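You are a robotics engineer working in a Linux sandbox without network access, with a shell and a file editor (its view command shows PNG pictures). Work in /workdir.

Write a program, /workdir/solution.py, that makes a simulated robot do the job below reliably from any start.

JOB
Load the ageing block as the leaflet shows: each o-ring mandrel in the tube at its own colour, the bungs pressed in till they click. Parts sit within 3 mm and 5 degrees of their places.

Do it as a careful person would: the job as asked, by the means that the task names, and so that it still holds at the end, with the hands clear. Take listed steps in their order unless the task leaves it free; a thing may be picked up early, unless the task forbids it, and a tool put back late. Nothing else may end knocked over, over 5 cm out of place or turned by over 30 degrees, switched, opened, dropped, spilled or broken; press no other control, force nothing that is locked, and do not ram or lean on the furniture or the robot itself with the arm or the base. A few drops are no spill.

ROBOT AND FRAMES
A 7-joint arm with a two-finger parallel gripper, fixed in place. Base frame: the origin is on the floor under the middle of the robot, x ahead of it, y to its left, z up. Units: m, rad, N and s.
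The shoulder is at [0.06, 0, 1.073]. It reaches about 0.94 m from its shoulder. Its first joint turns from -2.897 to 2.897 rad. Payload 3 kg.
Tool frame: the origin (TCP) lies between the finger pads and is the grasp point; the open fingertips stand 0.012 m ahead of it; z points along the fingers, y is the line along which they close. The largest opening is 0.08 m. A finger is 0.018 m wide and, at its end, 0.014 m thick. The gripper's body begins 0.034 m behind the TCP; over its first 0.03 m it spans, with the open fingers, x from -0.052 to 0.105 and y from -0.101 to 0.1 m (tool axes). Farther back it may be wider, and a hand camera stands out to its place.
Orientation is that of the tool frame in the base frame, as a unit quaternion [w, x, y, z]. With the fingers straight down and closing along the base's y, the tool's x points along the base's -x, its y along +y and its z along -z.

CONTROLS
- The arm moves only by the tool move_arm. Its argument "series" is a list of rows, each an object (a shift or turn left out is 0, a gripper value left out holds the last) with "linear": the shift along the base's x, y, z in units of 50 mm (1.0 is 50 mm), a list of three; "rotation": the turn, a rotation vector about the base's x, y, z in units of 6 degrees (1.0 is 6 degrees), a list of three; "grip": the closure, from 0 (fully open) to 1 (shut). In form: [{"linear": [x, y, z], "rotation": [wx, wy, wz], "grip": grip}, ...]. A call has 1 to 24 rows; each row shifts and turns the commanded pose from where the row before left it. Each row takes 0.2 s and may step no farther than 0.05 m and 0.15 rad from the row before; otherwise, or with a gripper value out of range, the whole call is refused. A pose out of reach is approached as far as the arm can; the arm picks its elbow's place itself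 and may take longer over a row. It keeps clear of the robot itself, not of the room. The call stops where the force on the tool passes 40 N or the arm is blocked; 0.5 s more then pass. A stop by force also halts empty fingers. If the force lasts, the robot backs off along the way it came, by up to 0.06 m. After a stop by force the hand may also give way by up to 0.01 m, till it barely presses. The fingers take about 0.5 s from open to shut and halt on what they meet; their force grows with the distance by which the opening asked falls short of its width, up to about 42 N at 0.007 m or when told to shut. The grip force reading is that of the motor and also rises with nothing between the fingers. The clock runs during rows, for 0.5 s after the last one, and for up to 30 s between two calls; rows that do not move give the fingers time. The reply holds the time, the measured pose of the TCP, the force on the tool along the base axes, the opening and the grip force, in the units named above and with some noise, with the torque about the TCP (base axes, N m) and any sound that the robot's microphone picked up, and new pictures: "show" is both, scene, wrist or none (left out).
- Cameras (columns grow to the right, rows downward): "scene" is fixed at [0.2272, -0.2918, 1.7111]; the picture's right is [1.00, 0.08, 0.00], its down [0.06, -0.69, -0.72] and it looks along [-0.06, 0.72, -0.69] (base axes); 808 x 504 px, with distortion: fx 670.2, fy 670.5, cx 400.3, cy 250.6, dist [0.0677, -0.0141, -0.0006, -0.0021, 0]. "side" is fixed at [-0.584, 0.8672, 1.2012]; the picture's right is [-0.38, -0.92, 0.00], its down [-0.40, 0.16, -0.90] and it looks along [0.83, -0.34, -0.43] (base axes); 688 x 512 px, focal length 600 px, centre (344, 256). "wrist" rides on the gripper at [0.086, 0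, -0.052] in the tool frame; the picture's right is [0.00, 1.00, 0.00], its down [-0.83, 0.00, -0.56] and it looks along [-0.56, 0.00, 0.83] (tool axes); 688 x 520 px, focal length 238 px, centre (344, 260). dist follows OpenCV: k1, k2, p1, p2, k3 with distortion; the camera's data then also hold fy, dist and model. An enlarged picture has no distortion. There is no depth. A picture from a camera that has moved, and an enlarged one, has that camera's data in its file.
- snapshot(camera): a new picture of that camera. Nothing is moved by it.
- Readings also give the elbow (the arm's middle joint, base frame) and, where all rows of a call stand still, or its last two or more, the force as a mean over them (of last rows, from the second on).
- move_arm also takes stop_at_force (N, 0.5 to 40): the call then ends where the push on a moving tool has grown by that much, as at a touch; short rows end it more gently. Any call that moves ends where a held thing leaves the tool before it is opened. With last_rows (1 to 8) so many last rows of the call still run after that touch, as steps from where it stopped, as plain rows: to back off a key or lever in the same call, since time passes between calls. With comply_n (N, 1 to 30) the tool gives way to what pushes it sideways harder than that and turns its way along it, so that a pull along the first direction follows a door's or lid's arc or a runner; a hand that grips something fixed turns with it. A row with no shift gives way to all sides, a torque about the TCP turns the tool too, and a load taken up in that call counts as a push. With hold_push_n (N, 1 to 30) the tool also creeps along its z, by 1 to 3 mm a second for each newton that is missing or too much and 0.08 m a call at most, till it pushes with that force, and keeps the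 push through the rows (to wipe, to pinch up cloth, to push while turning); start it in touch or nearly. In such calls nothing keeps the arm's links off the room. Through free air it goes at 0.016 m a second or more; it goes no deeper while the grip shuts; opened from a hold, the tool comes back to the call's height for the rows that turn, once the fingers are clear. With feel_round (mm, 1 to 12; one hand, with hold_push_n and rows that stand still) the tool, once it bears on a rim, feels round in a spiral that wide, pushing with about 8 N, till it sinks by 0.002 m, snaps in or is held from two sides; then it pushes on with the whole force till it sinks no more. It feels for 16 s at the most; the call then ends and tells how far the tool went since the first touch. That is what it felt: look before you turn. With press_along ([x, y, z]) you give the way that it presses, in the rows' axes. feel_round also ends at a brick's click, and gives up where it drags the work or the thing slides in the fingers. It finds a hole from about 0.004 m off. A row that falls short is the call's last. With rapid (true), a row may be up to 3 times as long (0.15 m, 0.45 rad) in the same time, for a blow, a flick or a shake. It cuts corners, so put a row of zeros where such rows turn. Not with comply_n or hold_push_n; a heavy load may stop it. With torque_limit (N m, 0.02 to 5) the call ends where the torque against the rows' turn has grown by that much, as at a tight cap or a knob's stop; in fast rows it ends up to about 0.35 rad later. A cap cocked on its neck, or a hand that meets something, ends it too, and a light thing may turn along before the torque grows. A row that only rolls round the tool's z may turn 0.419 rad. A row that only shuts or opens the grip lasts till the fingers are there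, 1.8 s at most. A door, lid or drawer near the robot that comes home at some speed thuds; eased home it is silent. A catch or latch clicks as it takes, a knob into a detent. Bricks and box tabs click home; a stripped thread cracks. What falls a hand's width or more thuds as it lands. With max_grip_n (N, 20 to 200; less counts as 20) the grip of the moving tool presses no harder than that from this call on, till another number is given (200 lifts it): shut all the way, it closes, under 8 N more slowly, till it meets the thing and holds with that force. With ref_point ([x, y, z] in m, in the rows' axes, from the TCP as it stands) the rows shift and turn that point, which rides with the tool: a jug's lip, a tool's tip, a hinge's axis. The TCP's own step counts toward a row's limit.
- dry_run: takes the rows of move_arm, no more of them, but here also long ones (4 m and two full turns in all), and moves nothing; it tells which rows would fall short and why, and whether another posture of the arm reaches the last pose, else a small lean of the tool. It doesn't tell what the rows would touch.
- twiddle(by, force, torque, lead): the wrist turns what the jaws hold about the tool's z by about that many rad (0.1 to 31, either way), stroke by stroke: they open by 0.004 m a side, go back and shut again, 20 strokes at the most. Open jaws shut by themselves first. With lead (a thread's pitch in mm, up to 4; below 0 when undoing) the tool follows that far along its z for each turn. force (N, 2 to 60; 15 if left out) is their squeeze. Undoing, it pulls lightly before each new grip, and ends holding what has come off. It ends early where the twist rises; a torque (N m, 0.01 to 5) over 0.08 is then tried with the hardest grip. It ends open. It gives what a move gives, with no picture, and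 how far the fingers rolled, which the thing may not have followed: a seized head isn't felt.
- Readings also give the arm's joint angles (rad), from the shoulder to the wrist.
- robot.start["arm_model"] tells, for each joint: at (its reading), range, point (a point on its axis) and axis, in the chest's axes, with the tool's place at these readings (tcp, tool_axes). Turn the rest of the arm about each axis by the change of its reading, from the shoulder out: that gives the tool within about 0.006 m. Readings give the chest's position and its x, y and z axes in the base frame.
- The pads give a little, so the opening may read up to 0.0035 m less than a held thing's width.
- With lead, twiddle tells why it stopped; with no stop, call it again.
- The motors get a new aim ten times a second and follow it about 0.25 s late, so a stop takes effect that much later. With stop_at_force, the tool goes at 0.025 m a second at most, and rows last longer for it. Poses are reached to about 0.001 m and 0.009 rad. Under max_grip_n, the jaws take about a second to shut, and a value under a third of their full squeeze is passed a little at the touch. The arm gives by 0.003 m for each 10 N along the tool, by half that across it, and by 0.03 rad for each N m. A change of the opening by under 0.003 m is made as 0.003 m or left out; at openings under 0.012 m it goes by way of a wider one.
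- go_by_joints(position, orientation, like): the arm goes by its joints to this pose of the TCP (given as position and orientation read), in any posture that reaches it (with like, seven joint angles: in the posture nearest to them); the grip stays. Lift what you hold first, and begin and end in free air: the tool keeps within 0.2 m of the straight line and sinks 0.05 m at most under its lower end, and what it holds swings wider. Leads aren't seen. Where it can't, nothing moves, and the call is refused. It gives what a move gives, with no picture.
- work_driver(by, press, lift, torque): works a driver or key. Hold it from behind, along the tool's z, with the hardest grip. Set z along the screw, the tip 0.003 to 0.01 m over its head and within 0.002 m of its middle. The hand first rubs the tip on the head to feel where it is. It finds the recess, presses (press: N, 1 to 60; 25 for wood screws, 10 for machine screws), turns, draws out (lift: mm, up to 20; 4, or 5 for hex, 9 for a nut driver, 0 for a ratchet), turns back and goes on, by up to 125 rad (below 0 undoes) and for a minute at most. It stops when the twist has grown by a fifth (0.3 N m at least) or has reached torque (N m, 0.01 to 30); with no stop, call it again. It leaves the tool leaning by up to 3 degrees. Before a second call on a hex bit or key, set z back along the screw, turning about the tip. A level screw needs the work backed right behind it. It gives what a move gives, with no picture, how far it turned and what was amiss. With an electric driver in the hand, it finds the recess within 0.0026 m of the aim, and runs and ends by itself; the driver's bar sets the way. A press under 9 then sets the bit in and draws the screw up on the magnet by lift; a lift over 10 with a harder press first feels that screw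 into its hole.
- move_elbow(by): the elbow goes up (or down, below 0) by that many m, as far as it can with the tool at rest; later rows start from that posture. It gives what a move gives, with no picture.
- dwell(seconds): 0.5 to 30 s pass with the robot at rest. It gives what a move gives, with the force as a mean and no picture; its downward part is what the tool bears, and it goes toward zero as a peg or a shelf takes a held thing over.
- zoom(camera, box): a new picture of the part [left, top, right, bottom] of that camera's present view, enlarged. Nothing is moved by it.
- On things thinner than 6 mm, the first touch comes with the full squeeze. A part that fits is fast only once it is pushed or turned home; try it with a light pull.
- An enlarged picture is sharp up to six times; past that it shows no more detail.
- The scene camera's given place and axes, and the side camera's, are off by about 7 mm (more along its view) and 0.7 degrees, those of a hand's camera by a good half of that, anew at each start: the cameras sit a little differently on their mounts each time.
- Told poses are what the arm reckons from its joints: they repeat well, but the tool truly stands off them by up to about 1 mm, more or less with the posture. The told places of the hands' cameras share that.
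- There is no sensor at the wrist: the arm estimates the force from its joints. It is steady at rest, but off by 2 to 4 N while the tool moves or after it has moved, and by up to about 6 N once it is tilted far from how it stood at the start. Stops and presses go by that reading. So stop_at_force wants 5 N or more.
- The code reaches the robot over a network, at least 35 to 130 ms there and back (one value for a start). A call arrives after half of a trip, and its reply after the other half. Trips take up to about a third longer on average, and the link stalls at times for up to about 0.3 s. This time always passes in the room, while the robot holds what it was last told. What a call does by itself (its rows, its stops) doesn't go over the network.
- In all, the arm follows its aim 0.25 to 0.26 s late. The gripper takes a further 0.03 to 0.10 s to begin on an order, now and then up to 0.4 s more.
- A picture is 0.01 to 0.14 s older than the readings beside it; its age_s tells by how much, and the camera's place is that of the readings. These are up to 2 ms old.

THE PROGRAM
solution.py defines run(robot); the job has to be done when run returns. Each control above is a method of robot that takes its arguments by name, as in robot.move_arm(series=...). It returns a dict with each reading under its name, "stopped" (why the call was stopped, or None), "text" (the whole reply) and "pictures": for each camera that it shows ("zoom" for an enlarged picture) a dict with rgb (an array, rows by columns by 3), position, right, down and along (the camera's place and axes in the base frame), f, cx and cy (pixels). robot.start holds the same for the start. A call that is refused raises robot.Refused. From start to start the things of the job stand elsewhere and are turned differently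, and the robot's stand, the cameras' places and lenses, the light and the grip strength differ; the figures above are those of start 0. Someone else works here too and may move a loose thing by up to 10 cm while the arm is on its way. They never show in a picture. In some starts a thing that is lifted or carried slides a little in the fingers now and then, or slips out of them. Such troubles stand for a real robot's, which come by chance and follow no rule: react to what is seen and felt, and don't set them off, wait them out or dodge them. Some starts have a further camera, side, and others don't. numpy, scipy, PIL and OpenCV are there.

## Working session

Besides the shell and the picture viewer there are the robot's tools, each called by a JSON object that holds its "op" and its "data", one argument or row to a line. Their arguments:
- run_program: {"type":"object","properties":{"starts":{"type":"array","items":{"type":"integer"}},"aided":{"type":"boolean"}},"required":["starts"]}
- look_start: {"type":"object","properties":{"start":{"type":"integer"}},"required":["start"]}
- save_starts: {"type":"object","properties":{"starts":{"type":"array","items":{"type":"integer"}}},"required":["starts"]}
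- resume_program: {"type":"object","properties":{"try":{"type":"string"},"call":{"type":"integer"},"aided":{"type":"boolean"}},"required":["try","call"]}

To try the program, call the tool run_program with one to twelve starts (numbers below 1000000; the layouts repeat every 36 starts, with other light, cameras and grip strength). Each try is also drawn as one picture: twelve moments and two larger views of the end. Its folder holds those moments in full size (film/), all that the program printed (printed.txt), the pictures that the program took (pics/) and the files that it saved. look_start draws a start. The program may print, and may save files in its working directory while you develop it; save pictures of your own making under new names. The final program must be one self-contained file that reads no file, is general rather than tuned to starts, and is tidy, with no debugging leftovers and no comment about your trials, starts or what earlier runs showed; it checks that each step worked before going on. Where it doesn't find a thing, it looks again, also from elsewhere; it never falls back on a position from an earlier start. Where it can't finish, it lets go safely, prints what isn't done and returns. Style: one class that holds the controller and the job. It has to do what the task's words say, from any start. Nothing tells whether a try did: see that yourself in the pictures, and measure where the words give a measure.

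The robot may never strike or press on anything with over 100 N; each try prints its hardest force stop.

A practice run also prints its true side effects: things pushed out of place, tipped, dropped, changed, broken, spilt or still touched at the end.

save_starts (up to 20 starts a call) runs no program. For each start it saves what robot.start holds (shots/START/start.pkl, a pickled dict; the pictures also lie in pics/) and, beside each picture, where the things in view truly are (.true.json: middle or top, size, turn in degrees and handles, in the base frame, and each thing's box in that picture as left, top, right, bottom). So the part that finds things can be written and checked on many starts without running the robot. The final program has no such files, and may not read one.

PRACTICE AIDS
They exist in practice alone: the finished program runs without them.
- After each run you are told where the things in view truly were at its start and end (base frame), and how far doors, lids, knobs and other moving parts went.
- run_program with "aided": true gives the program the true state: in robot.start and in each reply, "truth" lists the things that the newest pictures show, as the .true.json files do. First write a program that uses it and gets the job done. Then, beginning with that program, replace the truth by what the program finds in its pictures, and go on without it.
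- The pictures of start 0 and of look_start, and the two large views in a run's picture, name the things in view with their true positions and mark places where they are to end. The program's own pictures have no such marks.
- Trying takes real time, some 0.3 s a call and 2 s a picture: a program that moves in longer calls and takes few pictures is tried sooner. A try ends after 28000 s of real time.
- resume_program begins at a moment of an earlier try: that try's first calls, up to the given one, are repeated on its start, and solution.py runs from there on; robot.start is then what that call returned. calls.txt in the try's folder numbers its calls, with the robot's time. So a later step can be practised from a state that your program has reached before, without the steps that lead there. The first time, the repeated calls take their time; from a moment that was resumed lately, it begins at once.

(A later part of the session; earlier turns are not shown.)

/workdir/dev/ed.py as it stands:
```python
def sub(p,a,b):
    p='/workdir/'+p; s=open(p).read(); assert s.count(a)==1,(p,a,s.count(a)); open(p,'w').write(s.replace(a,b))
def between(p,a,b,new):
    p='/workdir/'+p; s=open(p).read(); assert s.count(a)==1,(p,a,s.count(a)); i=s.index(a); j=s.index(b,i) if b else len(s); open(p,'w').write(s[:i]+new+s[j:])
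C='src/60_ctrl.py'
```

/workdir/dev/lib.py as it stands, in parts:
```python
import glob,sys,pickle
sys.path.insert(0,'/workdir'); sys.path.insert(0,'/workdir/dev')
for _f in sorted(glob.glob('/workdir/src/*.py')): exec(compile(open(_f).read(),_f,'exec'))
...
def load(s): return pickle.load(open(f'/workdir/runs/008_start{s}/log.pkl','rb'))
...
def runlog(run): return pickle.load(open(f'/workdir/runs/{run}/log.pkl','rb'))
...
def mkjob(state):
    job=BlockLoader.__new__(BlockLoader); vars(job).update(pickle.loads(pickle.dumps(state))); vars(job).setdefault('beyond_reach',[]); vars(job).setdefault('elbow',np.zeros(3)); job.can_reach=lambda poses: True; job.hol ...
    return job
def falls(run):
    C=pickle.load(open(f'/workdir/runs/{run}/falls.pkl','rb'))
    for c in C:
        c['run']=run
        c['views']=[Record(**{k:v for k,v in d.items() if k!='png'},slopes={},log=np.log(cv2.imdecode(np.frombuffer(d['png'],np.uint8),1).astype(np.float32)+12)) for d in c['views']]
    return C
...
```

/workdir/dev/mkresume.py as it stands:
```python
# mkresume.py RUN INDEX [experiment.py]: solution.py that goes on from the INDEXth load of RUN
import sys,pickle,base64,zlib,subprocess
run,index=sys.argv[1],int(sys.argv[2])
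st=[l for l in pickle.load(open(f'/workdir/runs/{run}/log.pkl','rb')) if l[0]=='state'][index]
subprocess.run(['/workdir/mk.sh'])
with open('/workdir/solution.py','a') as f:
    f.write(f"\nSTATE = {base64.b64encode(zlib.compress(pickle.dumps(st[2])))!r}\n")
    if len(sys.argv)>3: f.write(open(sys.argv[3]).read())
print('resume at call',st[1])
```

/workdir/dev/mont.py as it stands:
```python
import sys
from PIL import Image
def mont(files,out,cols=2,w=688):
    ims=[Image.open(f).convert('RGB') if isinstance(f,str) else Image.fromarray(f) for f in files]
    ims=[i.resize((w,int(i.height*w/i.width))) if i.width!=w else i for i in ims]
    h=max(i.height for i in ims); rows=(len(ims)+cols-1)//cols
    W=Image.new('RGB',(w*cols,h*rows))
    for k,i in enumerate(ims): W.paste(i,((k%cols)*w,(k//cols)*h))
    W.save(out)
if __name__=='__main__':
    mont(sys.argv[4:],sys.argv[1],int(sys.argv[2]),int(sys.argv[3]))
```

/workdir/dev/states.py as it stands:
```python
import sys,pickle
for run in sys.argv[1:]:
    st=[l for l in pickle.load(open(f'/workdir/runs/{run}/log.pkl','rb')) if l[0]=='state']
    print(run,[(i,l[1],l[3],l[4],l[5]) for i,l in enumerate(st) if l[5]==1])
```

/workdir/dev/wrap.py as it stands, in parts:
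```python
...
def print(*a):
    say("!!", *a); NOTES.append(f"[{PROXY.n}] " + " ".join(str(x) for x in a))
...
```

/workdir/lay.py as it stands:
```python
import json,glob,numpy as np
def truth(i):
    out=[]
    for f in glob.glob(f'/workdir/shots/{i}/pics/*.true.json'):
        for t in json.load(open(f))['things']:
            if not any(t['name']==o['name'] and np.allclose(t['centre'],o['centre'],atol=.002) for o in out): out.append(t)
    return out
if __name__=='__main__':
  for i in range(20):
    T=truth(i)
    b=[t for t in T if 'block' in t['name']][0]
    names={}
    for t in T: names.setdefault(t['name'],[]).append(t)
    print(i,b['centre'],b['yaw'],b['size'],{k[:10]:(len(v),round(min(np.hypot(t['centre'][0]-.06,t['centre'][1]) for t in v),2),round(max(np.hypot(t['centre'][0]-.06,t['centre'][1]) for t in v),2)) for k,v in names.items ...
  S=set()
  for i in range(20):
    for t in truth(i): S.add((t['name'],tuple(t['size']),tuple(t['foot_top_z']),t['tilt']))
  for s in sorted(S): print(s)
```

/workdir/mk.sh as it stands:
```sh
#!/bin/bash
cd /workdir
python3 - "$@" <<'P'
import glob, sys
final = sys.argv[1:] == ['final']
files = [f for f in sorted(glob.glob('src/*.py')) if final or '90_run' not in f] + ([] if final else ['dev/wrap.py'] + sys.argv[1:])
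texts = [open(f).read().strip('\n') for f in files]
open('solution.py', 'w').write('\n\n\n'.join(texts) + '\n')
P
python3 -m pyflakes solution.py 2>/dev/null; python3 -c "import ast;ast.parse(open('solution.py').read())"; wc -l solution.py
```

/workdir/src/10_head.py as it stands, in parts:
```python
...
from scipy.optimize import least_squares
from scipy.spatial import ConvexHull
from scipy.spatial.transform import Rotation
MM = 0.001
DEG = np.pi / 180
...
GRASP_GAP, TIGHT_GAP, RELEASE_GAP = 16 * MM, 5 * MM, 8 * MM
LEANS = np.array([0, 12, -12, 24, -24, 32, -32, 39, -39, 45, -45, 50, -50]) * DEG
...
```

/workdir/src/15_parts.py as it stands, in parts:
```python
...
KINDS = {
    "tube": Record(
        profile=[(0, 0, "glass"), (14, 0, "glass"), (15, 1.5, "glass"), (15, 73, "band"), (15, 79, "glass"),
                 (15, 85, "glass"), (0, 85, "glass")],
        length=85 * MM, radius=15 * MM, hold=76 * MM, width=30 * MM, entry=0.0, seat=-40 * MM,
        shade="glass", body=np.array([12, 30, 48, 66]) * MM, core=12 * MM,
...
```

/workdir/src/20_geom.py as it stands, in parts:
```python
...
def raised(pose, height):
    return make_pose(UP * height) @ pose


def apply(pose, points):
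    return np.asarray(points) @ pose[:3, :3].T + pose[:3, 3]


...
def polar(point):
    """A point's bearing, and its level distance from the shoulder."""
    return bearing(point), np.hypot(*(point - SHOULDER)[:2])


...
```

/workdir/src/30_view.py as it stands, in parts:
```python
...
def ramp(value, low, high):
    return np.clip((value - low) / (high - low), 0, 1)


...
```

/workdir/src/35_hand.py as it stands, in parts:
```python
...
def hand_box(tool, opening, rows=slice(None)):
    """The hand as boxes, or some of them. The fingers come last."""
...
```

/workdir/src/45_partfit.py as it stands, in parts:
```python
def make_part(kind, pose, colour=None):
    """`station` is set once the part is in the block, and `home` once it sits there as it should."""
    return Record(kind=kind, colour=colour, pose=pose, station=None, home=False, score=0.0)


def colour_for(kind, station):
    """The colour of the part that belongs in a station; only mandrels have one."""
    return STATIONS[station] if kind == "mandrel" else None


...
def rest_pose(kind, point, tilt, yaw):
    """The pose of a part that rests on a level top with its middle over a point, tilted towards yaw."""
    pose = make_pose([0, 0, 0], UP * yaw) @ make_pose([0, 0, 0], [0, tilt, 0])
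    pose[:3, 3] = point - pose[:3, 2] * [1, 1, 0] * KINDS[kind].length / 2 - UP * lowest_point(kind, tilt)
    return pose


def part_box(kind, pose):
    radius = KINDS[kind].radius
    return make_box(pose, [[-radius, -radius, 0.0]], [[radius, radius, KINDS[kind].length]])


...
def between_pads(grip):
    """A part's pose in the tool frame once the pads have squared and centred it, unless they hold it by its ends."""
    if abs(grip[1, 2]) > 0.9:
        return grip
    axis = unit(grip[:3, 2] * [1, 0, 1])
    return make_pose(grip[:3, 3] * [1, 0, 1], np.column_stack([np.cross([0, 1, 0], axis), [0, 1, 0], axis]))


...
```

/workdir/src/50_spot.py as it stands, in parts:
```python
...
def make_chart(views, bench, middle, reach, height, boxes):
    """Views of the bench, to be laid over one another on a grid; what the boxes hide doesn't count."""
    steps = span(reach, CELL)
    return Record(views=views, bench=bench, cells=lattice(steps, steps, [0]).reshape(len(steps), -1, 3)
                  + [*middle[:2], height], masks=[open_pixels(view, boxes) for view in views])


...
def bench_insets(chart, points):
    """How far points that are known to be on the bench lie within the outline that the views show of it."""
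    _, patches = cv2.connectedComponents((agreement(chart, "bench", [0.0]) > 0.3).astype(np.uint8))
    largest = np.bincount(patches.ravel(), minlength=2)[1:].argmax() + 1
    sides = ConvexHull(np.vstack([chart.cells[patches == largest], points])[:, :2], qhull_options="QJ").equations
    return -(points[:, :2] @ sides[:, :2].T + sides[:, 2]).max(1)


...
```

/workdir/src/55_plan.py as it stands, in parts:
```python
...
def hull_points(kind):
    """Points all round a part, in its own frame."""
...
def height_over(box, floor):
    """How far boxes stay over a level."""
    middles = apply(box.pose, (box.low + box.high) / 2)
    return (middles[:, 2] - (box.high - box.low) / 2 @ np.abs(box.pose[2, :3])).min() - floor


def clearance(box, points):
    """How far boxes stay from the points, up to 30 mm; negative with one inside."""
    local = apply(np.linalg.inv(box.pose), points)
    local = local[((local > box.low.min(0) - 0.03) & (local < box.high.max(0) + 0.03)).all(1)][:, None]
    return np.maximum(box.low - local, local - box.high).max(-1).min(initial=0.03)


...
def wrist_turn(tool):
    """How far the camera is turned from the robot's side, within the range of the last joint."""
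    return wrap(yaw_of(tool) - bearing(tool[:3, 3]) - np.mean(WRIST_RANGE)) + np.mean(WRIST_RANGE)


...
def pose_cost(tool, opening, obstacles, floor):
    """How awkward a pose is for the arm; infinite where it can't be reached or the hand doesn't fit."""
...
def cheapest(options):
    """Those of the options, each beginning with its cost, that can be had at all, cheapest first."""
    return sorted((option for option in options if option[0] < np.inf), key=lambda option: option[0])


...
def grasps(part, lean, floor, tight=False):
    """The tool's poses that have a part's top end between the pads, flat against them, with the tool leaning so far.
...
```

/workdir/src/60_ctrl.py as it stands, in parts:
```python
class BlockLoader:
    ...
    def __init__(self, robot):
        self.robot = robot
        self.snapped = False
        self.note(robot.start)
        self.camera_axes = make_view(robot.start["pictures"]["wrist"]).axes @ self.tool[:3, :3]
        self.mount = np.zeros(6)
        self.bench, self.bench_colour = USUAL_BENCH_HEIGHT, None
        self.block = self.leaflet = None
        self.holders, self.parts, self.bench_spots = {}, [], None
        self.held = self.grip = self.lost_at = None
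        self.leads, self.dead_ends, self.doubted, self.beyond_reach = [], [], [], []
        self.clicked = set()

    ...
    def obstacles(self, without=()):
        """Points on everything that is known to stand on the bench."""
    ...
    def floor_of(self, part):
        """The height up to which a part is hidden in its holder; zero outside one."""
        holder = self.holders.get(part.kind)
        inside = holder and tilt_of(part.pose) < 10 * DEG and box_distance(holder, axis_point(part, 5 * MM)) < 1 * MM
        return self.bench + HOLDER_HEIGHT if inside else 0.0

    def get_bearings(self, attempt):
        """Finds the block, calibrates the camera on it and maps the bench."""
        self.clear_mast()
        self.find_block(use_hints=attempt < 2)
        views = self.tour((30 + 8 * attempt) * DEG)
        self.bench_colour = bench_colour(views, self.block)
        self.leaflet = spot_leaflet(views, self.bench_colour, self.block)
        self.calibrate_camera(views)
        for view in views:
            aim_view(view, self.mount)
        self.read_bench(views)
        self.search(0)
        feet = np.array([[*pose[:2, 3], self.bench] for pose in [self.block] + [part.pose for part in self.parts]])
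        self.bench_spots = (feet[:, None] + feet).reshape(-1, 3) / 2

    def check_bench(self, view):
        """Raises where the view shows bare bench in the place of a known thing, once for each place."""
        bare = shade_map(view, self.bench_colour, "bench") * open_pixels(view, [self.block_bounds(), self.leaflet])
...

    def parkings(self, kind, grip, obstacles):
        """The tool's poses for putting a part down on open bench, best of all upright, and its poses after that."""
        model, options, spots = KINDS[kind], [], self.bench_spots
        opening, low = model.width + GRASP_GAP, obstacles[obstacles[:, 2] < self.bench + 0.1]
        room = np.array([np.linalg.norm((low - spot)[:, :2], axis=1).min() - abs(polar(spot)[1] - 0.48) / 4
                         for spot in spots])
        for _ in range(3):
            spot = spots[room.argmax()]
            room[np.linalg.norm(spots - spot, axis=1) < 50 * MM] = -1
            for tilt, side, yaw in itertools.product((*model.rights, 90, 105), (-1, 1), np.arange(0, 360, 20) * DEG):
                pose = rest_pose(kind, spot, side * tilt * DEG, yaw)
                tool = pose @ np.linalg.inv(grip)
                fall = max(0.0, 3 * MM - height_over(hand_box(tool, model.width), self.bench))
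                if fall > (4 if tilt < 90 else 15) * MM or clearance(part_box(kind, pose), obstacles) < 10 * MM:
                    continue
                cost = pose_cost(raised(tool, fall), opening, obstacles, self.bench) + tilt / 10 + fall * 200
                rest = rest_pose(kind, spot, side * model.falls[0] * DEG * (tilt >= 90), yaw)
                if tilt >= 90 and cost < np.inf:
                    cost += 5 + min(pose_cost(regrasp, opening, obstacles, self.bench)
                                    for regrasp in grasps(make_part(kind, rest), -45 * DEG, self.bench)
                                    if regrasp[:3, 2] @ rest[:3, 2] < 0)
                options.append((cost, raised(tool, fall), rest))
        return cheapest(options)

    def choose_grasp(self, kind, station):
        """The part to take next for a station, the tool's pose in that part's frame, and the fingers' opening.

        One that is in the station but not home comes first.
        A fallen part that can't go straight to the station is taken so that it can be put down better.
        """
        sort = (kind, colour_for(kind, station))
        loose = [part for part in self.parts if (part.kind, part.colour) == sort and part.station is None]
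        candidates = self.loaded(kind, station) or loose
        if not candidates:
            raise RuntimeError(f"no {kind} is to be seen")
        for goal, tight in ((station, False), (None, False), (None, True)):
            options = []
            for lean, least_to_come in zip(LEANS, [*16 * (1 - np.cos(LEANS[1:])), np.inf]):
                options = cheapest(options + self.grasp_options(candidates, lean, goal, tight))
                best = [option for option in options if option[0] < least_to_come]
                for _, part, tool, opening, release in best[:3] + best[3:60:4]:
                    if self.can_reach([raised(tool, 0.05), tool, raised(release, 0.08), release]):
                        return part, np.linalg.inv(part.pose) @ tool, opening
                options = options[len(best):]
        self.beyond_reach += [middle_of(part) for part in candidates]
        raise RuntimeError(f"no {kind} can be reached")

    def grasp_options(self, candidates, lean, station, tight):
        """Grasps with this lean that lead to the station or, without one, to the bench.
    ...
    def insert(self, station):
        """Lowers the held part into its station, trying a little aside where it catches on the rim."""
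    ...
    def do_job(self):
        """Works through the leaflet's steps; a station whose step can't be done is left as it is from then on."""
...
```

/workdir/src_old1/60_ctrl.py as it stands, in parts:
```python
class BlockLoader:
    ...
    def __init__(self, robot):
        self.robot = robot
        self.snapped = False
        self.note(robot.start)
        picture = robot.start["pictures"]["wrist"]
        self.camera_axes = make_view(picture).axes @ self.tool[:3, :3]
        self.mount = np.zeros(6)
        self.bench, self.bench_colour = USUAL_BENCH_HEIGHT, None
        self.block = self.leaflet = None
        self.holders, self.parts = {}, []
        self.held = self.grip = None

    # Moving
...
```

```bash
cd /workdir && cat > dev/t_edge3.py <<'E'
import sys; sys.path.insert(0,'dev')
from lib import *
R=pickle.load(open('/tmp/insets.pkl','rb'))
rules={'old':lambda d,i,r:d-abs(r-.48)/4,
 'min(d,i)':lambda d,i,r:np.minimum(d,i)-abs(r-.48)/4,
 'min(d,i/2)':lambda d,i,r:np.minimum(d,i/2)-abs(r-.48)/4,
 'min(d,i*.6)/8':lambda d,i,r:np.minimum(d,i*.6)-abs(r-.48)/8,
 'min(d,i-30)':lambda d,i,r:np.minimum(d,i-.03)-abs(r-.48)/4}
D={}
for run,ins,sts in R:
    for k in (0,5,9,13):
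        if k>=len(sts): continue
        job=mkjob(sts[k]); ob=job.obstacles(); low=ob[ob[:,2]<job.bench+.1]; S=job.bench_spots
        d=np.array([np.linalg.norm((low-s)[:,:2],axis=1).min() for s in S]); r=np.array([polar(s)[1] for s in S])
        for n,f in rules.items():
            room=f(d,ins,r)
            for j in range(3):
                a=room.argmax(); D.setdefault((k,n,j),[]).append((d[a],ins[a],r[a])); room[np.linalg.norm(S-S[a],axis=1)<.05]=-1
for k in (0,5,9,13):
  for n in rules:
    print(k,n.ljust(14),*[ 'd %s i %s r %s |'%tuple(' '.join('%3d'%v for v in np.percentile(np.array(D[k,n,j])[:,c],q)*1e3) for c,q in ((0,[0,50]),(1,[0,20,50]),(2,[0,100]))) for j in range(3)])
E
python3 dev/t_edge3.py
```

```text
0 old            d  43  66 i  23  64 105 r 386 626 | d  40  57 i  54  78 101 r 405 631 | d  37  54 i  39  73 111 r 410 676 |
0 min(d,i)       d  43  66 i  52  75 125 r 386 593 | d  40  55 i  54  78 101 r 405 631 | d  37  51 i  50  73 109 r 407 595 |
0 min(d,i/2)     d  39  62 i  86 117 140 r 434 631 | d  34  54 i  71  90 116 r 386 640 | d  24  47 i  53  95 121 r 416 639 |
0 min(d,i*.6)/8  d  46  67 i  82 112 148 r 386 641 | d  39  56 i  63 102 125 r 416 691 | d  37  54 i  72  92 114 r 381 659 |
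0 min(d,i-30)    d  43  65 i  81 100 138 r 386 631 | d  37  51 i  63  91 111 r 434 595 | d  24  54 i  60  87 122 r 381 636 |
5 old            d  46  73 i  24  65  91 r 386 671 | d  40  67 i  50  68  95 r 405 740 | d  40  57 i  23  54 108 r 410 676 |
5 min(d,i)       d  46  72 i  52  91 115 r 386 667 | d  40  63 i  54  78 102 r 405 740 | d  40  57 i  53  85 119 r 432 655 |
5 min(d,i/2)     d  39  67 i  86 123 157 r 437 631 | d  37  56 i  81 100 122 r 386 640 | d  24  50 i  65  93 128 r 437 677 |
5 min(d,i*.6)/8  d  53  72 i  91 123 155 r 386 878 | d  45  68 i  82 112 157 r 434 821 | d  42  56 i  83  99 124 r 387 879 |
5 min(d,i-30)    d  44  69 i  81  99 139 r 386 631 | d  40  58 i  83  99 118 r 448 740 | d  24  56 i  63  99 120 r 432 699 |
9 old            d  83 127 i   4  40  58 r 272 673 | d  72 101 i  18  56  68 r 358 604 | d  54  97 i  47  70  92 r 369 679 |
9 min(d,i)       d  67  96 i  77  91 106 r 358 679 | d  55  89 i  63  86 105 r 376 670 | d  53  79 i  51  78  90 r 374 740 |
9 min(d,i/2)     d  49  74 i  94 119 157 r 437 616 | d  39  71 i  81 114 137 r 417 652 | d  39  66 i  80 101 123 r 386 691 |
9 min(d,i*.6)/8  d  53  85 i  94 121 143 r 402 786 | d  55  75 i 101 113 131 r 408 878 | d  45  69 i  82 108 131 r 386 878 |
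9 min(d,i-30)    d  59  90 i  82 106 124 r 369 679 | d  53  75 i  84 107 122 r 387 630 | d  41  67 i  81 101 115 r 358 740 |
13 old            d 114 162 i   8  48  68 r 272 590 | d 105 135 i  21  44  58 r 368 612 | d  89 126 i  18  50  66 r 363 602 |
13 min(d,i)       d  76 115 i  82 108 115 r 431 618 | d  70 106 i  67 104 112 r 369 614 | d  67  99 i  78  91 100 r 414 620 |
13 min(d,i/2)     d  53  80 i  94 137 158 r 462 637 | d  46  84 i  81 137 151 r 444 646 | d  45  82 i  81 123 140 r 432 676 |
13 min(d,i*.6)/8  d  53  93 i 105 139 147 r 439 786 | d  56  90 i  84 135 146 r 402 676 | d  55  87 i  94 124 138 r 408 676 |
13 min(d,i-30)    d  56 102 i  84 127 136 r 408 626 | d  72  98 i  82 119 131 r 369 619 | d  53  93 i  91 110 127 r 430 679 |
```

```bash
cd /workdir && cat > /tmp/p.py <<'E'
import sys; sys.path.insert(0,'/workdir/dev')
from ed import *
sub(C,'''        self.holders, self.parts, self.bench_spots = {}, [], None
''','''        self.holders, self.parts = {}, []
        self.bench_spots = self.spot_insets = None
''')
sub(C,'''        self.bench_spots = (feet[:, None] + feet).reshape(-1, 3) / 2
''','''        self.bench_spots = (feet[:, None] + feet).reshape(-1, 3) / 2
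        chart = make_chart(views, self.bench_colour, self.block[:3, 3], 0.6, self.bench, [])
        self.spot_insets = bench_insets(chart, self.bench_spots)
''')
sub(C,'''        """The tool's poses for putting a part down on open bench, best of all upright, and its poses after that."""
''','''        """The tool's poses for putting a part down on open bench, and its poses after that.

        It is put well away from other things and further from the bench's edge, best of all upright.
        """
''')
sub(C,'''        room = np.array([np.linalg.norm((low - spot)[:, :2], axis=1).min() - abs(polar(spot)[1] - 0.48) / 4
                         for spot in spots])
''','''        room = np.array([min(np.linalg.norm((low - spot)[:, :2], axis=1).min(), 0.6 * inset)
                         - (polar(spot)[1] - 0.5) ** 2 for spot, inset in zip(spots, self.spot_insets)])
''')
E
python3 /tmp/p.py
sed -i "s#^ 'min(d,i)':.*# 'new':lambda d,i,r:np.minimum(d,i*.6)-(r-.5)**2}#; /'min(d,i\/2)'/d; /'min(d,i\*.6)\/8'/d; /'min(d,i-30)'/d" dev/t_edge3.py; python3 dev/t_edge3.py | grep new
cat > dev/x_ins.py <<'E'
def EXPERIMENT(job):
    job.spot_insets = np.array(INSETS); job.do_job()
E
python3 - <<'E'
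import pickle
R=pickle.load(open('/tmp/insets.pkl','rb')); r=[r for r in R if r[0]=='079_start257'][0]
open('/workdir/dev/x_ins.py','a').write('INSETS = %r\n'%[round(float(v),3) for v in r[1]])
E
python3 dev/states.py 079_start257; python3 dev/mkresume.py 079_start257 12 dev/x_ins.py
```

```text
0 new            d  54  66 i  82 108 158 r 386 636 | d  37  55 i  81  91 125 r 416 619 | d  37  49 i  63  99 120 r 381 625 |
5 new            d  53  70 i  91 124 161 r 386 636 | d  44  62 i  81  93 137 r 414 665 | d  37  54 i  83  98 122 r 413 729 |
9 new            d  53  81 i  94 121 140 r 402 652 | d  53  75 i 101 113 139 r 408 679 | d  49  69 i  82 104 132 r 386 665 |
13 new            d  53  92 i 105 139 147 r 439 633 | d  55  90 i 104 131 143 r 403 627 | d  56  84 i  84 124 138 r 402 652 |
079_start257 [(12, 305, 'bung', 3, 1)]
2161 solution.py
resume at call 305
```

{"op": "resume_program", "data": {
  "try": "079_start257",
  "call": 305
}}

```text
start 257: the program ran to its end; ended at 1485 s after 566 calls; force stops 0; side effects: none; picture: runs/085_start257/film.png
truly, at the start (base frame, m): ageing block middle [0.338, 0.579, 0.757], turned -43.0 degrees; ageing tube middle [-0.056, 0.808, 0.772], turned -104.0 degrees; ageing tube middle [0.085, 0.761, 0.776], turned 51.0 degrees; ageing tube middle [0.076, 0.851, 0.776], turned 51.0 degrees; ageing tube middle [0.215, 0.731, 0.772], turned -74.0 degrees; o-ring mandrel middle [0.349, 0.392, 0.762], turned -27.0 degrees; o-ring mandrel middle [0.213, 0.422, 0.762], turned 16.0 degrees; o-ring mandrel middle [0.486, 0.352, 0.762], turned 41.0 degrees; o-ring mandrel middle [0.289, 0.34, 0.762], turned 65.0 degrees; vent pipe middle [0.444, 0.472, 0.766], turned 36.0 degrees; vent pipe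 middle [0.471, 0.434, 0.766], turned 36.0 degrees; vent pipe middle [0.482, 0.499, 0.766], turned 36.0 degrees; vent pipe middle [0.509, 0.461, 0.766], turned 36.0 degrees; bored bung middle [0.058, 0.5, 0.742], turned -121.0 degrees; bored bung middle [0.151, 0.602, 0.742], turned -62.0 degrees; bored bung middle [0.107, 0.441, 0.742], turned -6.0 degrees
truly, at the end (base frame, m): ageing block middle [0.338, 0.579, 0.757], turned -43.0 degrees; ageing tube middle [0.365, 0.566, 0.787], turned -90.0 degrees; ageing tube middle [0.323, 0.604, 0.787], turned 175.0 degrees; ageing tube middle [0.407, 0.527, 0.787], turned 60.0 degrees; ageing tube middle [0.281, 0.643, 0.787], turned -29.0 degrees; o-ring mandrel middle [0.28, 0.643, 0.781], turned 23.0 degrees; o-ring mandrel middle [0.322, 0.605, 0.781], turned 128.0 degrees; o-ring mandrel middle [0.364, 0.566, 0.781], turned 58.0 degrees; o-ring mandrel middle [0.406, 0.527, 0.781], turned 56.0 degrees; vent pipe middle [0.444, 0.472, 0.766], turned 36.0 degrees; vent pipe middle [0.281, 0.642, 0.856], turned 15.0 degrees; vent pipe middle [0.364, 0.565, 0.856], turned 75.0 degrees; vent pipe middle [0.323, 0.605, 0.856], turned 7.0 degrees; bored bung middle [0.281, 0.643, 0.83], turned -29.0 degrees; bored bung middle [0.175, 0.56, 0.742], turned 108.0 degrees; bored bung middle [0.323, 0.604, 0.83], turned 175.0 degrees
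[0] Setback: no bung is to be seen.
[31] Setback: no bung can be reached.
[138] Setback: no bung can be reached.
[258] Setback: no bung can be reached.
[354] Setback: no bung can be reached.
[402] Setback: no bung can be reached.
[488] Setback: no bung can be reached.
[564] Not done: the green station, from its bung on.
loaded 14 clicked 3 calls 564 real 1012
```

```bash
cd /workdir && grep -v "^   \(block\|held\|tube#\)" runs/085_start257/detail.txt | head -70 | cut -c1-200; cat src/15_parts.py
```

```text
!! Setback: no bung is to be seen.
   bung#3 0.18 dfoot [-2.4 -2.4 -7.2] dtop [-2.4 -2.4 -7.2]
   not seated bung 3
   elbow [ 0.6  0.4  0.5  1.9 -0.1  0.8 -1.1] -> [ 0.6  0.4  0.5  1.9 -0.1  0.8 -1.1]
   bung#7 0.19 dfoot [ 2.5 -2.1 -8.2] dtop [ 2.5 -2.1 -8.2]
   not seated bung 3
   bung#11 0.15 dfoot [-1.6 -0.9 -8.4] dtop [-1.6 -0.9 -8.4]
   not seated bung 3
   askew bung 0.19 foot-entry [-9.2 -0.8 -9.8] tilt 50 middle [403.4 533.3 827.5] s 4.5
bench ['tube', 'pipe'] pip:0.65 pip:0.61 pip:0.56 pip:0.54 call 23
   lead bung 0.8 [174.3 560.6 741.5] tilt 180 yaw 0
   lead bung 0.55 [174.3 559.1 741.5] tilt 0 yaw 0
   lead bung 0.48 [175.8 560.6 744.9] tilt 70 yaw -100
   lead bung 0.47 [174.3 560.6 744.9] tilt 70 yaw -76
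inspect [150.5 601.9 729.5] missing [('bung', None)]
   found bung None 0.87 [174.9 560.2 741.5] tilt 180 yaw 0
   -> True calls 23 31 s 17
!! Setback: no bung can be reached.
   bung#34 0.18 dfoot [-2.6 -2.2 -7.2] dtop [-2.6 -2.2 -7.2]
   not seated bung 3
   bung#37 0.18 dfoot [ 2.3 -2.5 -7. ] dtop [ 2.3 -2.5 -7. ]
   not seated bung 3
   bung#41 0.16 dfoot [-2.6 -1.4 -7.7] dtop [-2.6 -1.4 -7.7]
   not seated bung 3
   askew bung 0.18 foot-entry [  6.   -6.2 -10.3] tilt 41 middle [406.8 526.2 828.3] s 4.7
   elbow [ 1.  -0.3 -0.5  2.5 -0.2  1.   0.1] -> [ 1.  -0.3 -0.5  2.5 -0.2  1.   0.1]
   elbow [ 0.9  0.4 -0.4  1.6  0.2  1.1 -0.1] -> [ 0.9  0.4 -0.4  1.6  0.2  1.1 -0.1]
bench ['tube', 'pipe'] bun~:0.80 pip:0.64 pip:0.61 pip:0.53 pip:0.52 call 55
inspect [150.5 601.9 729.5] missing [('bung', None)]
   -> False calls 55 63 s 14
inspect [-104.5  749.1  729.5] missing [('bung', None)]
   -> False calls 63 71 s 12
inspect [405.5 454.7 729.5] missing [('bung', None)]
   -> False calls 71 79 s 15
inspect [-104.5  454.7  729.5] missing [('bung', None)]
   elbow [ 0.5  1.   1.9  2.4 -0.9  1.4  0.7] -> [ 0.5  1.   1.9  2.4 -0.9  1.4  0.7]
   elbow [-0.   1.2  2.1  2.7 -0.9  1.5  0.8] -> [-0.4  0.9  2.3  2.7 -0.6  1.2  0.5]
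   elbow [-0.3  0.7  2.   2.4 -0.7  1.1  0.5] -> [-0.9  0.3  2.5  2.5 -0.2  1.   0.2]
   -> False calls 79 91 s 18
inspect [150.5 896.3 729.5] missing [('bung', None)]
   elbow [-1.2 -0.8  2.4  1.2  0.5  1.4 -0.2] -> [-1.3 -0.7  2.5  1.2  0.4  1.3 -0.2]
   elbow [-1.1 -0.8  2.4  1.2  0.5  1.4 -0.2] -> [-1.1 -0.8  2.5  1.2  0.4  1.4 -0.2]
   elbow [-1.2 -0.8  2.4  1.2  0.6  1.4 -0.2] -> [-1.4 -0.7  2.7  1.2  0.3  1.3 -0.1]
   elbow [-1.4 -0.8  2.4  1.2  0.5  1.4 -0.2] -> [-1.6 -0.7  2.8  1.2  0.2  1.3 -0.1]
   -> False calls 91 103 s 13
inspect [150.5 307.5 729.5] missing [('bung', None)]
   elbow [-1.2  0.6  2.5  2.6 -0.4  1.1  0.3] -> [-1.5  0.5  2.8  2.6 -0.2  1.   0.2]
   elbow [-0.7  0.8  2.5  2.7 -0.5  1.1  0.4] -> [-0.9  0.7  2.7  2.7 -0.3  1.1  0.3]
   elbow [-1.1  0.8  2.4  2.7 -0.6  1.2  0.5] -> [-1.5  0.7  2.8  2.7 -0.2  1.1  0.2]
   elbow [-1.6  0.8  2.4  2.7 -0.6  1.2  0.5] -> [-2.1  0.7  2.9  2.7 -0.2  1.   0.2]
   -> False calls 103 115 s 15
inspect [405.5 749.1 729.5] missing [('bung', None)]
   elbow [-1.6 -0.8  2.4  1.2  0.5  1.4 -0.2] -> [-1.6 -0.8  2.5  1.2  0.4  1.3 -0.2]
   elbow [-1.4 -0.8  2.4  1.2  0.5  1.4 -0.2] -> [-1.4 -0.7  2.5  1.2  0.4  1.3 -0.2]
   elbow [-1.4 -0.6  2.3  1.5  0.4  1.2 -0.2] -> [-1.5 -0.5  2.5  1.5  0.3  1.2 -0.2]
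   elbow [-1.8 -0.8  2.4  1.1  0.5  1.4 -0.2] -> [-1.8 -0.8  2.5  1.2  0.4  1.4 -0.2]
   -> False calls 115 127 s 14
inspect [337.4 578.4 729.5] missing [('bung', None)]
   elbow [-1.5 -0.6  2.4  1.4  0.4  1.3 -0.2] -> [-1.5 -0.6  2.5  1.4  0.4  1.2 -0.2]
   elbow [-1.1 -0.2  2.4  1.9  0.2  1.1 -0.1] -> [-1.1 -0.2  2.4  1.9  0.2  1.1 -0.1]
   elbow [-1.4 -0.3  2.2  1.9  0.3  1.1 -0.2] -> [-1.6 -0.2  2.4  1.9  0.2  1.1 -0.1]
   -> False calls 127 138 s 21
!! Setback: no bung can be reached.
   elbow [-1.5 -0.5  2.5  1.9  0.4  0.8 -0.3] -> [-1.7 -0.4  2.6  2.   0.3  0.7 -0.2]
   bung#142 0.19 dfoot [-2.7 -2.1 -7.8] dtop [-2.7 -2.1 -7.8]
   not seated bung 3
   elbow [-1.5 -0.5  2.4  1.9  0.5  0.9 -1.5] -> [-1.7 -0.5  2.6  1.9  0.4  0.8 -1.4]
   bung#146 0.19 dfoot [ 2.3 -2.3 -8.2] dtop [ 2.3 -2.3 -8.2]
   not seated bung 3
   elbow [-1.2 -0.8  2.   1.9  0.7  1.   0.7] -> [-1.6 -0.5  2.6  1.9  0.2  0.8  1. ]
def o_ring(height):
    """Profile corners of one ring on a mandrel, and of the stem above it."""
    corners = [(9 + 2.4 * np.sin(angle), height - 2.4 * np.cos(angle), "own") for angle in np.arange(-1, 8) * 30 * DEG]
    return [(6.8, height - 1, "own"), *corners, (6.8, height + 1, "plain")]


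# The parts are turned shapes, listed in the leaflet's order. A profile runs from the foot to the top:
# radius and height in mm, and the material from there on ("own" is a mandrel's colour).
# hold, width: how far from the foot the fingers take it, and how wide it is there.
# entry, seat: over the block's top, the rim that the foot passes and where the foot ends up.
# body, core: heights at which its shade shows, and within what radius.
# falls: the tilts in degrees at which it may lie. rights: those from which it stands up when let go.
# askew: the tilt up to which it may get stuck in its opening.
KINDS = {
    "tube": Record(
        profile=[(0, 0, "glass"), (14, 0, "glass"), (15, 1.5, "glass"), (15, 73, "band"), (15, 79, "glass"),
                 (15, 85, "glass"), (0, 85, "glass")],
        length=85 * MM, radius=15 * MM, hold=76 * MM, width=30 * MM, entry=0.0, seat=-40 * MM,
        shade="glass", body=np.array([12, 30, 48, 66]) * MM, core=12 * MM,
        falls=(90, 180), rights=(0,), askew=30),
    "mandrel": Record(
        profile=[(0, 0, "plain"), (11, 0, "plain"), (12, 1, "plain"), (12, 4.5, "plain"), (6.8, 4.5, "plain"),
                 *o_ring(14.5), *o_ring(26.5), *o_ring(38.5), (6.8, 48, "own"), (6.95, 48.2, "own"),
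                 (6.95, 63, "own"), (6.05, 64, "own"), (0, 64, "own")],
        length=64 * MM, radius=12 * MM, hold=62 * MM, width=14 * MM, entry=45 * MM, seat=-36 * MM,
        shade=None, body=np.array([27, 39, 52, 62]) * MM, core=6 * MM,
        falls=(91, 180), rights=(0,), askew=0),
    "bung": Record(
        profile=[(0, 0, "rubber"), (11, 0, "rubber"), (12.7, 6, "rubber"), (12.7, 12.5, "rubber"),
                 (16.5, 12.5, "rubber"), (16.5, 23, "rubber"), (15.6, 24, "rubber"), (5.65, 24, "rubber"),
                 (4.4, 20, "rubber"), (4.4, 5, "rubber"), (0, 5, "rubber")],
        length=24 * MM, radius=16.5 * MM, hold=22 * MM, width=33 * MM, entry=45 * MM, seat=33 * MM,
        shade="rubber", body=np.array([22]) * MM, core=15 * MM,
        falls=(90, 70, 180), rights=(0, 10, 20), askew=55),
    "pipe": Record(
        profile=[(0, 0, "plain"), (3.2, 0, "plain"), (4, 1.2, "plain"), (4, 17, "plain"), (7, 17, "plain"),
                 (7, 28, "plain"), (4, 28, "plain"), (4, 62, "plain"), (2.9, 62, "black"), (2.9, 50, "black"),
                 (0, 50, "black")],
        length=62 * MM, radius=7 * MM, hold=52 * MM, width=8 * MM, entry=57 * MM, seat=40 * MM,
        shade="slate", body=np.array([23, 40, 55]) * MM, core=4 * MM,
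        falls=(93, 82), rights=(), askew=36),
}

# The least edge support for a part seen from afar, in a search, from close by and in its seat;
# and by how much another pose in the fingers has to fit better to count as a slide.
SURE = {
    "tube": Record(afar=0.3, found=0.27, close=0.28, seated=0.3, slid=0.1),
    "mandrel": Record(afar=0.5, found=0.4, close=0.45, seated=0.27, slid=0.06),
    "bung": Record(afar=0.66, found=0.52, close=0.55, seated=0.5, slid=0.11),
    "pipe": Record(afar=0.36, found=0.42, close=0.5, seated=0.45, slid=0.1),
}
```

```bash
cd /workdir && cat > /tmp/t.py <<'E'
import sys,time; sys.path.insert(0,'/workdir/dev')
from lib import *
log=runlog('085_start257'); st=[l for l in log if l[0]=='state']
print([(l[3:]) for l in st][:8])
job=mkjob(st[2][2]); job.beyond_reach=[]
b=[p for p in job.parts if p.kind=='bung' and p.station is None]; print([p.pose[:3,3] for p in b])
ob=job.obstacles(b); low=ob[ob[:,2]<job.bench+.1]; S=job.bench_spots
d=np.array([np.linalg.norm((low-s)[:,:2],axis=1).min() for s in S]); r=np.array([polar(s)[1] for s in S])
room=np.minimum(d,job.spot_insets*.6)-(r-.5)**2
for j in range(8):
    a=room.argmax(); print(S[a],round(d[a]*1e3),round(job.spot_insets[a]*1e3),round(r[a]*1e3)); room[np.linalg.norm(S-S[a],axis=1)<.05]=-1
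for lean in LEANS[-6:]:
    t=time.time(); o=job.grasp_options(b,lean,None,False); print(round(lean/DEG),len(o),[ (round(x[0],1),x[4][:3,3],round(wrist_turn(x[4])/DEG),round(wrist_turn(x[2])/DEG)) for x in o[:2]],round(time.time()-t,1))
E
python3 /tmp/t.py; grep -n "dry_run" -A1 runs/085_start257/texts.txt | head -20 | cut -c1-420
```

```text
[('tube', 0, 0), ('tube', 1, 0), ('tube', 2, 0), ('tube', 3, 0), ('mandrel', 0, 0), ('mandrel', 1, 0), ('mandrel', 2, 0), ('mandrel', 3, 0)]
[]
[0.349 0.392 0.73 ] 93 142 487
[0.251 0.485 0.73 ] 90 138 522
[0.197 0.539 0.73 ] 87 138 556
[0.289 0.438 0.73 ] 99 132 494
[0.149 0.591 0.73 ] 85 141 598
[0.388 0.346 0.73 ] 104 120 477
[0.119 0.643 0.73 ] 91 157 646
[0.399 0.4   0.73 ] 64 152 524
39 0 [] 0.0
-39 0 [] 0.0
45 0 [] 0.0
-45 0 [] 0.0
50 0 [] 0.0
-50 0 [] 0.0
489:#489 dry_run {'series': 4} every row is in reach=
490-every row is in reach
--
499:#498 dry_run {'series': 1} every row is in reach=
500-every row is in reach
--
512:#510 dry_run {'series': 4} every row is in reach=
513-every row is in reach
--
522:#519 dry_run {'series': 1} every row is in reach=
523-every row is in reach
--
534:#530 dry_run {'series': 5} every row is in reach=
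535-every row is in reach
--
547:#542 dry_run {'series': 1} every row is in reach=
548-every row is in reach
```

```bash
cd /workdir && sed -i "s/st\[2\]\[2\]/st[13][2]/; s/\[:8\])/[11:15])/" /tmp/t.py && python3 /tmp/t.py; cat src/35_hand.py | head -50; grep -n "tilt 180" -A12 runs/079_start257/detail.txt | grep -v "lead\|#" | head -30 | cut -c1-200
```

```text
[('bung', 3, 0), ('bung', 3, 1), ('bung', 3, 2), ('bung', 3, 3)]
[array([0.175, 0.56 , 0.754])]
[0.349 0.392 0.73 ] 93 142 487
[0.251 0.485 0.73 ] 90 138 522
[0.197 0.539 0.73 ] 87 138 556
[0.289 0.438 0.73 ] 99 132 494
[0.136 0.616 0.73 ] 90 150 620
[0.388 0.346 0.73 ] 105 120 477
[0.399 0.4   0.73 ] 64 152 524
[0.091 0.647 0.73 ] 81 140 648
39 0 [] 0.1
-39 0 [] 0.1
45 0 [] 0.1
-45 0 [] 0.3
50 0 [] 0.1
-50 0 [] 0.3
def make_box(pose, low, high):
    """A box by its corners in the frame of a pose; with rows of corners, several boxes."""
    return Record(pose=pose, low=np.array(low, float), high=np.array(high, float))


def hand_box(tool, opening, rows=slice(None)):
    """The hand as boxes, or some of them. The fingers come last."""
    gap = opening / 2 / MM
    boxes = np.array([
        [(-22, -102, -75), (22, 102, -34)],
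        [(-33, -102, -122), (33, 102, -75)],
        [(-53, -18, -88), (-22, 18, -41)],
        [(65, -22, -88), (117, 22, -40)],
        [(22, -8, -102), (75, 8, -68)],
        [(-80, -85, -260), (80, 85, -104)],
        [(-11, gap, -34), (11, gap + 27, -14)],
        [(-11, -gap - 27, -34), (11, -gap, -14)],
        [(-10, gap, -14), (10, gap + 19, -5)],
        [(-10, -gap - 19, -14), (10, -gap, -5)],
        [(-9, gap, -5), (9, gap + 14, 12)],
        [(-9, -gap - 14, -5), (9, -gap, 12)],
    ]) * MM
    return make_box(tool, boxes[rows, 0], boxes[rows, 1])


def tip_box(tool, opening):
    return hand_box(tool, opening, slice(-2, None))


def jaw_box(tool, opening):
    """The room between the fingers."""
    corner = np.array([FINGER_WIDTH / 2 + 1 * MM, opening / 2, FINGERTIP])
    return make_box(tool, [-corner - UP * 2 * FINGERTIP], [corner])


def hand_view(picture, tool, opening, mount):
    """A view of the hand camera, placed by the tool's pose and the calibrated mount."""
    view = make_view(picture)
    view.tool, view.opening, view.told_axes = tool, opening, view.axes
    aim_view(view, mount)
    return view


def aim_view(view, mount):
    view.eye = apply(view.tool, CAMERA_MOUNT + mount[:3])
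    view.axes = Rotation.from_rotvec(mount[3:]).as_matrix() @ view.told_axes


def hidden_by(view, box, points):
    """Which points have the box between them and the eye."""
218-inspect [150.5 601.9 729.5] missing [('bung', None)]
219:   found bung None 0.86 [174.9 560.3 741.5] tilt 180 yaw 0
220-   -> True calls 328 336 s 18
221:bung 3 tilt 180 call 337 t 500.8: at [175. 560. 754.] turn 72 lean -50 hold [0. 0. 8.] open 49 plan s 5.0
224-put down call 346
225-   elbow [ 1.9  0.5 -0.4  2.7 -0.2 -0.4  0.4] -> [ 1.9  0.5 -0.4  2.7 -0.2 -0.4  0.4]
230-   heard thud call 354
231-   heard thud call 355
232-   rest [ 79.3 459.  746. ] tilt 90
233-bung 3 tilt 90 call 356 t 536.1: at [ 79. 459. 746.] turn -7 lean -45 hold [-0. -0. 25.] open 49 plan s 0.3
```

```bash
cd /workdir && cat >> /tmp/t.py <<'E'
part=b[0]; kind='bung'; model=KINDS[kind]; opening=model.width+GRASP_GAP
for lean in (-45*DEG,-50*DEG,45*DEG,50*DEG):
  itself=apply(part.pose,hull_points(kind))
  T=cheapest((pose_cost(t,opening,ob,job.bench),t) for t in grasps(part,lean,job.bench))
  print('lean',round(lean/DEG),len(T))
  if not T: continue
  grip=between_pads(np.linalg.inv(T[0][1])@part.pose)
  for spot in [(0.349,0.392),(.251,.485),(.197,.539),(.289,.438),(.079,.459)]:
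    spot=np.array([*spot,job.bench]); out=[]
    for tilt,side,yaw in itertools.product((90,105),(-1,1),np.arange(0,360,20)*DEG):
        pose=rest_pose(kind,spot,side*tilt*DEG,yaw); tool=pose@np.linalg.inv(grip)
        fall=max(0.0,3*MM-height_over(hand_box(tool,model.width),job.bench))
        if fall>15*MM: continue
        c=pose_cost(raised(tool,fall),opening,ob,job.bench)
        rest=rest_pose(kind,spot,side*model.falls[0]*DEG,yaw)
        c2=min(pose_cost(r,opening,ob,job.bench) for r in grasps(make_part(kind,rest),-45*DEG,job.bench) if r[:3,2]@rest[:3,2]<0)
        out.append((tilt,round(yaw/DEG),round(fall*1e3),round(c,1),round(c2,1),round(wrist_turn(tool)/DEG)))
    print(spot,len(out),'put',[(o[0],o[1],o[5]) for o in out if o[3]<1e9],'regrasp',sorted({o[1] for o in out if o[4]<1e9}))
E
python3 /tmp/t.py | tail -n +17 | cut -c1-330
```

```text
lean -45 12
[0.349 0.392 0.73 ] 18 put [(105, 0, -54), (105, 20, -34), (105, 40, -14), (105, 60, 6), (105, 80, 27), (105, 100, 47), (105, 120, 67), (105, 140, 87), (105, 340, -74)] regrasp [160, 180, 200, 220, 240, 320]
[0.251 0.485 0.73 ] 18 put [(105, 0, -69), (105, 20, -49), (105, 40, -29), (105, 60, -9), (105, 80, 12), (105, 100, 32), (105, 120, 52), (105, 340, -89)] regrasp [160, 180, 200, 220, 240]
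[0.197 0.539 0.73 ] 18 put [(105, 0, -76), (105, 20, -56), (105, 40, -36), (105, 60, -16), (105, 80, 4), (105, 100, 24), (105, 340, -96)] regrasp [160, 180, 200, 220, 240, 260]
[0.289 0.438 0.73 ] 18 put [(105, 0, -63), (105, 20, -43), (105, 40, -23), (105, 60, -2), (105, 80, 18), (105, 100, 38), (105, 120, 58), (105, 340, -83)] regrasp [160, 180, 200, 220, 240]
[0.079 0.459 0.73 ] 18 put [(105, 0, -88), (105, 20, -68), (105, 40, -48), (105, 60, -28), (105, 80, -8), (105, 100, 12), (105, 120, 33), (105, 140, 53), (105, 160, 73), (105, 180, 93), (105, 200, 113), (105, 220, 133), (105, 240, 153), (105, 260, 172)] regrasp [0, 20, 40, 60, 80, 100, 120, 140, 160, 180, 200, 220, 240, 260]
lean -50 13
[0.349 0.392 0.73 ] 18 put [(105, 0, -54), (105, 20, -34), (105, 40, -14), (105, 60, 6), (105, 80, 27), (105, 100, 47), (105, 120, 67), (105, 140, 87), (105, 340, -74)] regrasp [160, 180, 200, 220, 240, 320]
[0.251 0.485 0.73 ] 18 put [(105, 0, -69), (105, 20, -49), (105, 40, -29), (105, 60, -9), (105, 80, 12), (105, 100, 32)] regrasp [160, 180, 200, 220, 240]
[0.197 0.539 0.73 ] 18 put [(105, 0, -76), (105, 20, -56), (105, 40, -36), (105, 60, -16), (105, 80, 4), (105, 100, 24), (105, 340, -96)] regrasp [160, 180, 200, 220, 240, 260]
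[0.289 0.438 0.73 ] 18 put [(105, 0, -63), (105, 20, -43), (105, 40, -23), (105, 60, -2), (105, 80, 18), (105, 100, 38), (105, 120, 58), (105, 340, -83)] regrasp [160, 180, 200, 220, 240]
[0.079 0.459 0.73 ] 18 put [(105, 0, -88), (105, 20, -68), (105, 40, -48), (105, 60, -28), (105, 80, -8), (105, 100, 12), (105, 120, 33), (105, 140, 53), (105, 160, 73), (105, 180, 93), (105, 200, 113), (105, 220, 133), (105, 240, 153), (105, 260, 172)] regrasp [0, 20, 40, 60, 80, 100, 120, 140, 160, 180, 200, 220, 240, 260]
lean 45 0
lean 50 0
```

```bash
cd /workdir && cat > /tmp/p.py <<'E'
import sys; sys.path.insert(0,'/workdir/dev')
from ed import *
between(C,'    def parkings(self','    def choose_grasp(','''    def parking_spots(self, obstacles):
        """Open places on the bench, each with a cost for nearness to its edge, off which a part might roll."""
        spots, low = self.bench_spots, obstacles[obstacles[:, 2] < self.bench + 0.1]
        room = KDTree(low[:, :2]).query(spots[:, :2])[0]
        far_off = np.array([(polar(spot)[1] - 0.5) ** 2 for spot in spots])
        for share in (0.6, 0.6, 0.8, 1.0, 1.3, 1.7, 2.2, 3.0):
            best = (np.minimum(room, share * self.spot_insets) - far_off).argmax()
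            room[np.linalg.norm(spots - spots[best], axis=1) < 40 * MM] = -1
            yield spots[best], 15 * ramp(self.spot_insets[best], 0.11, 0.0) ** 2

    def parkings(self, kind, grip, obstacles):
        """The tool's poses for putting a part down on open bench, best of all upright, and its poses after that."""
        model, options, opening = KINDS[kind], [], KINDS[kind].width + GRASP_GAP
        for (spot, risk), tilt, side in itertools.product(self.parking_spots(obstacles), (*model.rights, 90, 105),
                                                          (-1, 1)):
            for yaw in np.arange(0, 360, 15) * DEG:
                pose = rest_pose(kind, spot, side * tilt * DEG, yaw)
                tool = pose @ np.linalg.inv(grip)
                fall = max(0.0, 3 * MM - height_over(hand_box(tool, model.width), self.bench))
                if fall > (4 if tilt < 90 else 15) * MM:
                    break
                cost = pose_cost(raised(tool, fall), opening, obstacles, self.bench) + risk + tilt / 10 + fall * 200
                if cost == np.inf or clearance(part_box(kind, pose), obstacles) < 10 * MM:
                    continue
                rest = rest_pose(kind, spot, side * model.falls[0] * DEG * (tilt >= 90), yaw)
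                if tilt >= 90:
                    cost += 5 + risk + min(pose_cost(regrasp, opening, obstacles, self.bench)
                                           for regrasp in grasps(make_part(kind, rest), -45 * DEG, self.bench)
                                           if regrasp[:3, 2] @ rest[:3, 2] < 0)
                options.append((cost, raised(tool, fall), rest))
        return cheapest(options)

''')
sub('src/10_head.py','import ConvexHull','import ConvexHull, KDTree')
E
python3 /tmp/p.py; cat > dev/t_park.py <<'E'
import sys,time; sys.path.insert(0,'dev')
from lib import *
from multiprocessing import Pool
R=pickle.load(open('/tmp/insets.pkl','rb'))
def one(a):
    (run,ins,sts),kind,k=a
    if k>=len(sts): return None
    job=mkjob(sts[k]); job.spot_insets=ins; station=k%4
    P=[p for p in job.parts if p.kind==kind and p.station is None and p.colour==colour_for(kind,station)]
    if len(P)!=1: return None
    p=P[0]
    if job.floor_of(p): return None
    p.pose=rest_pose(kind,np.array([*p.pose[:2,3],job.bench]),np.pi,0.)
    t=time.time(); rel=[]
    job.can_reach=lambda poses:(rel.append(poses[-1]),True)[1]
    try: part,hold,op=job.choose_grasp(kind,station)
    except RuntimeError: return kind,run,None,time.time()-t
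    foot=(rel[-1]@between_pads(np.linalg.inv(hold)))[:3,3]
    return kind,run,ins[np.linalg.norm((job.bench_spots-foot)[:,:2],axis=1).argmin()],time.time()-t
if __name__=='__main__':
    with Pool(2) as p: O=[o for o in p.map(one,[(r,kind,k) for r in R[:36] for kind,k in (('tube',3),('mandrel',5),('bung',11))],1) if o]
    for kind in ('tube','mandrel','bung'):
        o=[x for x in O if x[0]==kind]; I=sorted(int(x[2]*1e3) for x in o if x[2] is not None)
        print(kind,len(o),'none',[x[1][9:] for x in o if x[2] is None],'insets',I,'t max',round(max(x[3] for x in o),1))
E
time python3 dev/t_park.py
```

```text
tube 28 none ['231'] insets [61, 69, 83, 88, 92, 94, 97, 97, 101, 109, 110, 114, 118, 120, 120, 126, 129, 131, 135, 137, 140, 157, 159, 160, 161, 170, 174] t max 6.7
mandrel 35 none ['244'] insets [39, 54, 60, 84, 88, 91, 93, 93, 95, 97, 98, 98, 102, 103, 109, 110, 111, 114, 114, 115, 117, 118, 121, 123, 123, 123, 133, 136, 142, 143, 147, 157, 164, 178] t max 5.2
bung 35 none [] insets [59, 80, 86, 88, 90, 90, 91, 91, 94, 97, 102, 105, 105, 105, 106, 107, 108, 108, 109, 111, 114, 114, 115, 116, 117, 117, 123, 123, 124, 130, 135, 135, 136, 144, 155] t max 3.4
real	2m36.145s
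user	5m0.816s
sys	0m0.328s
```

```bash
cd /workdir && python3 dev/mkresume.py 079_start257 12 dev/x_ins.py
```

```text
2166 solution.py
resume at call 305
```

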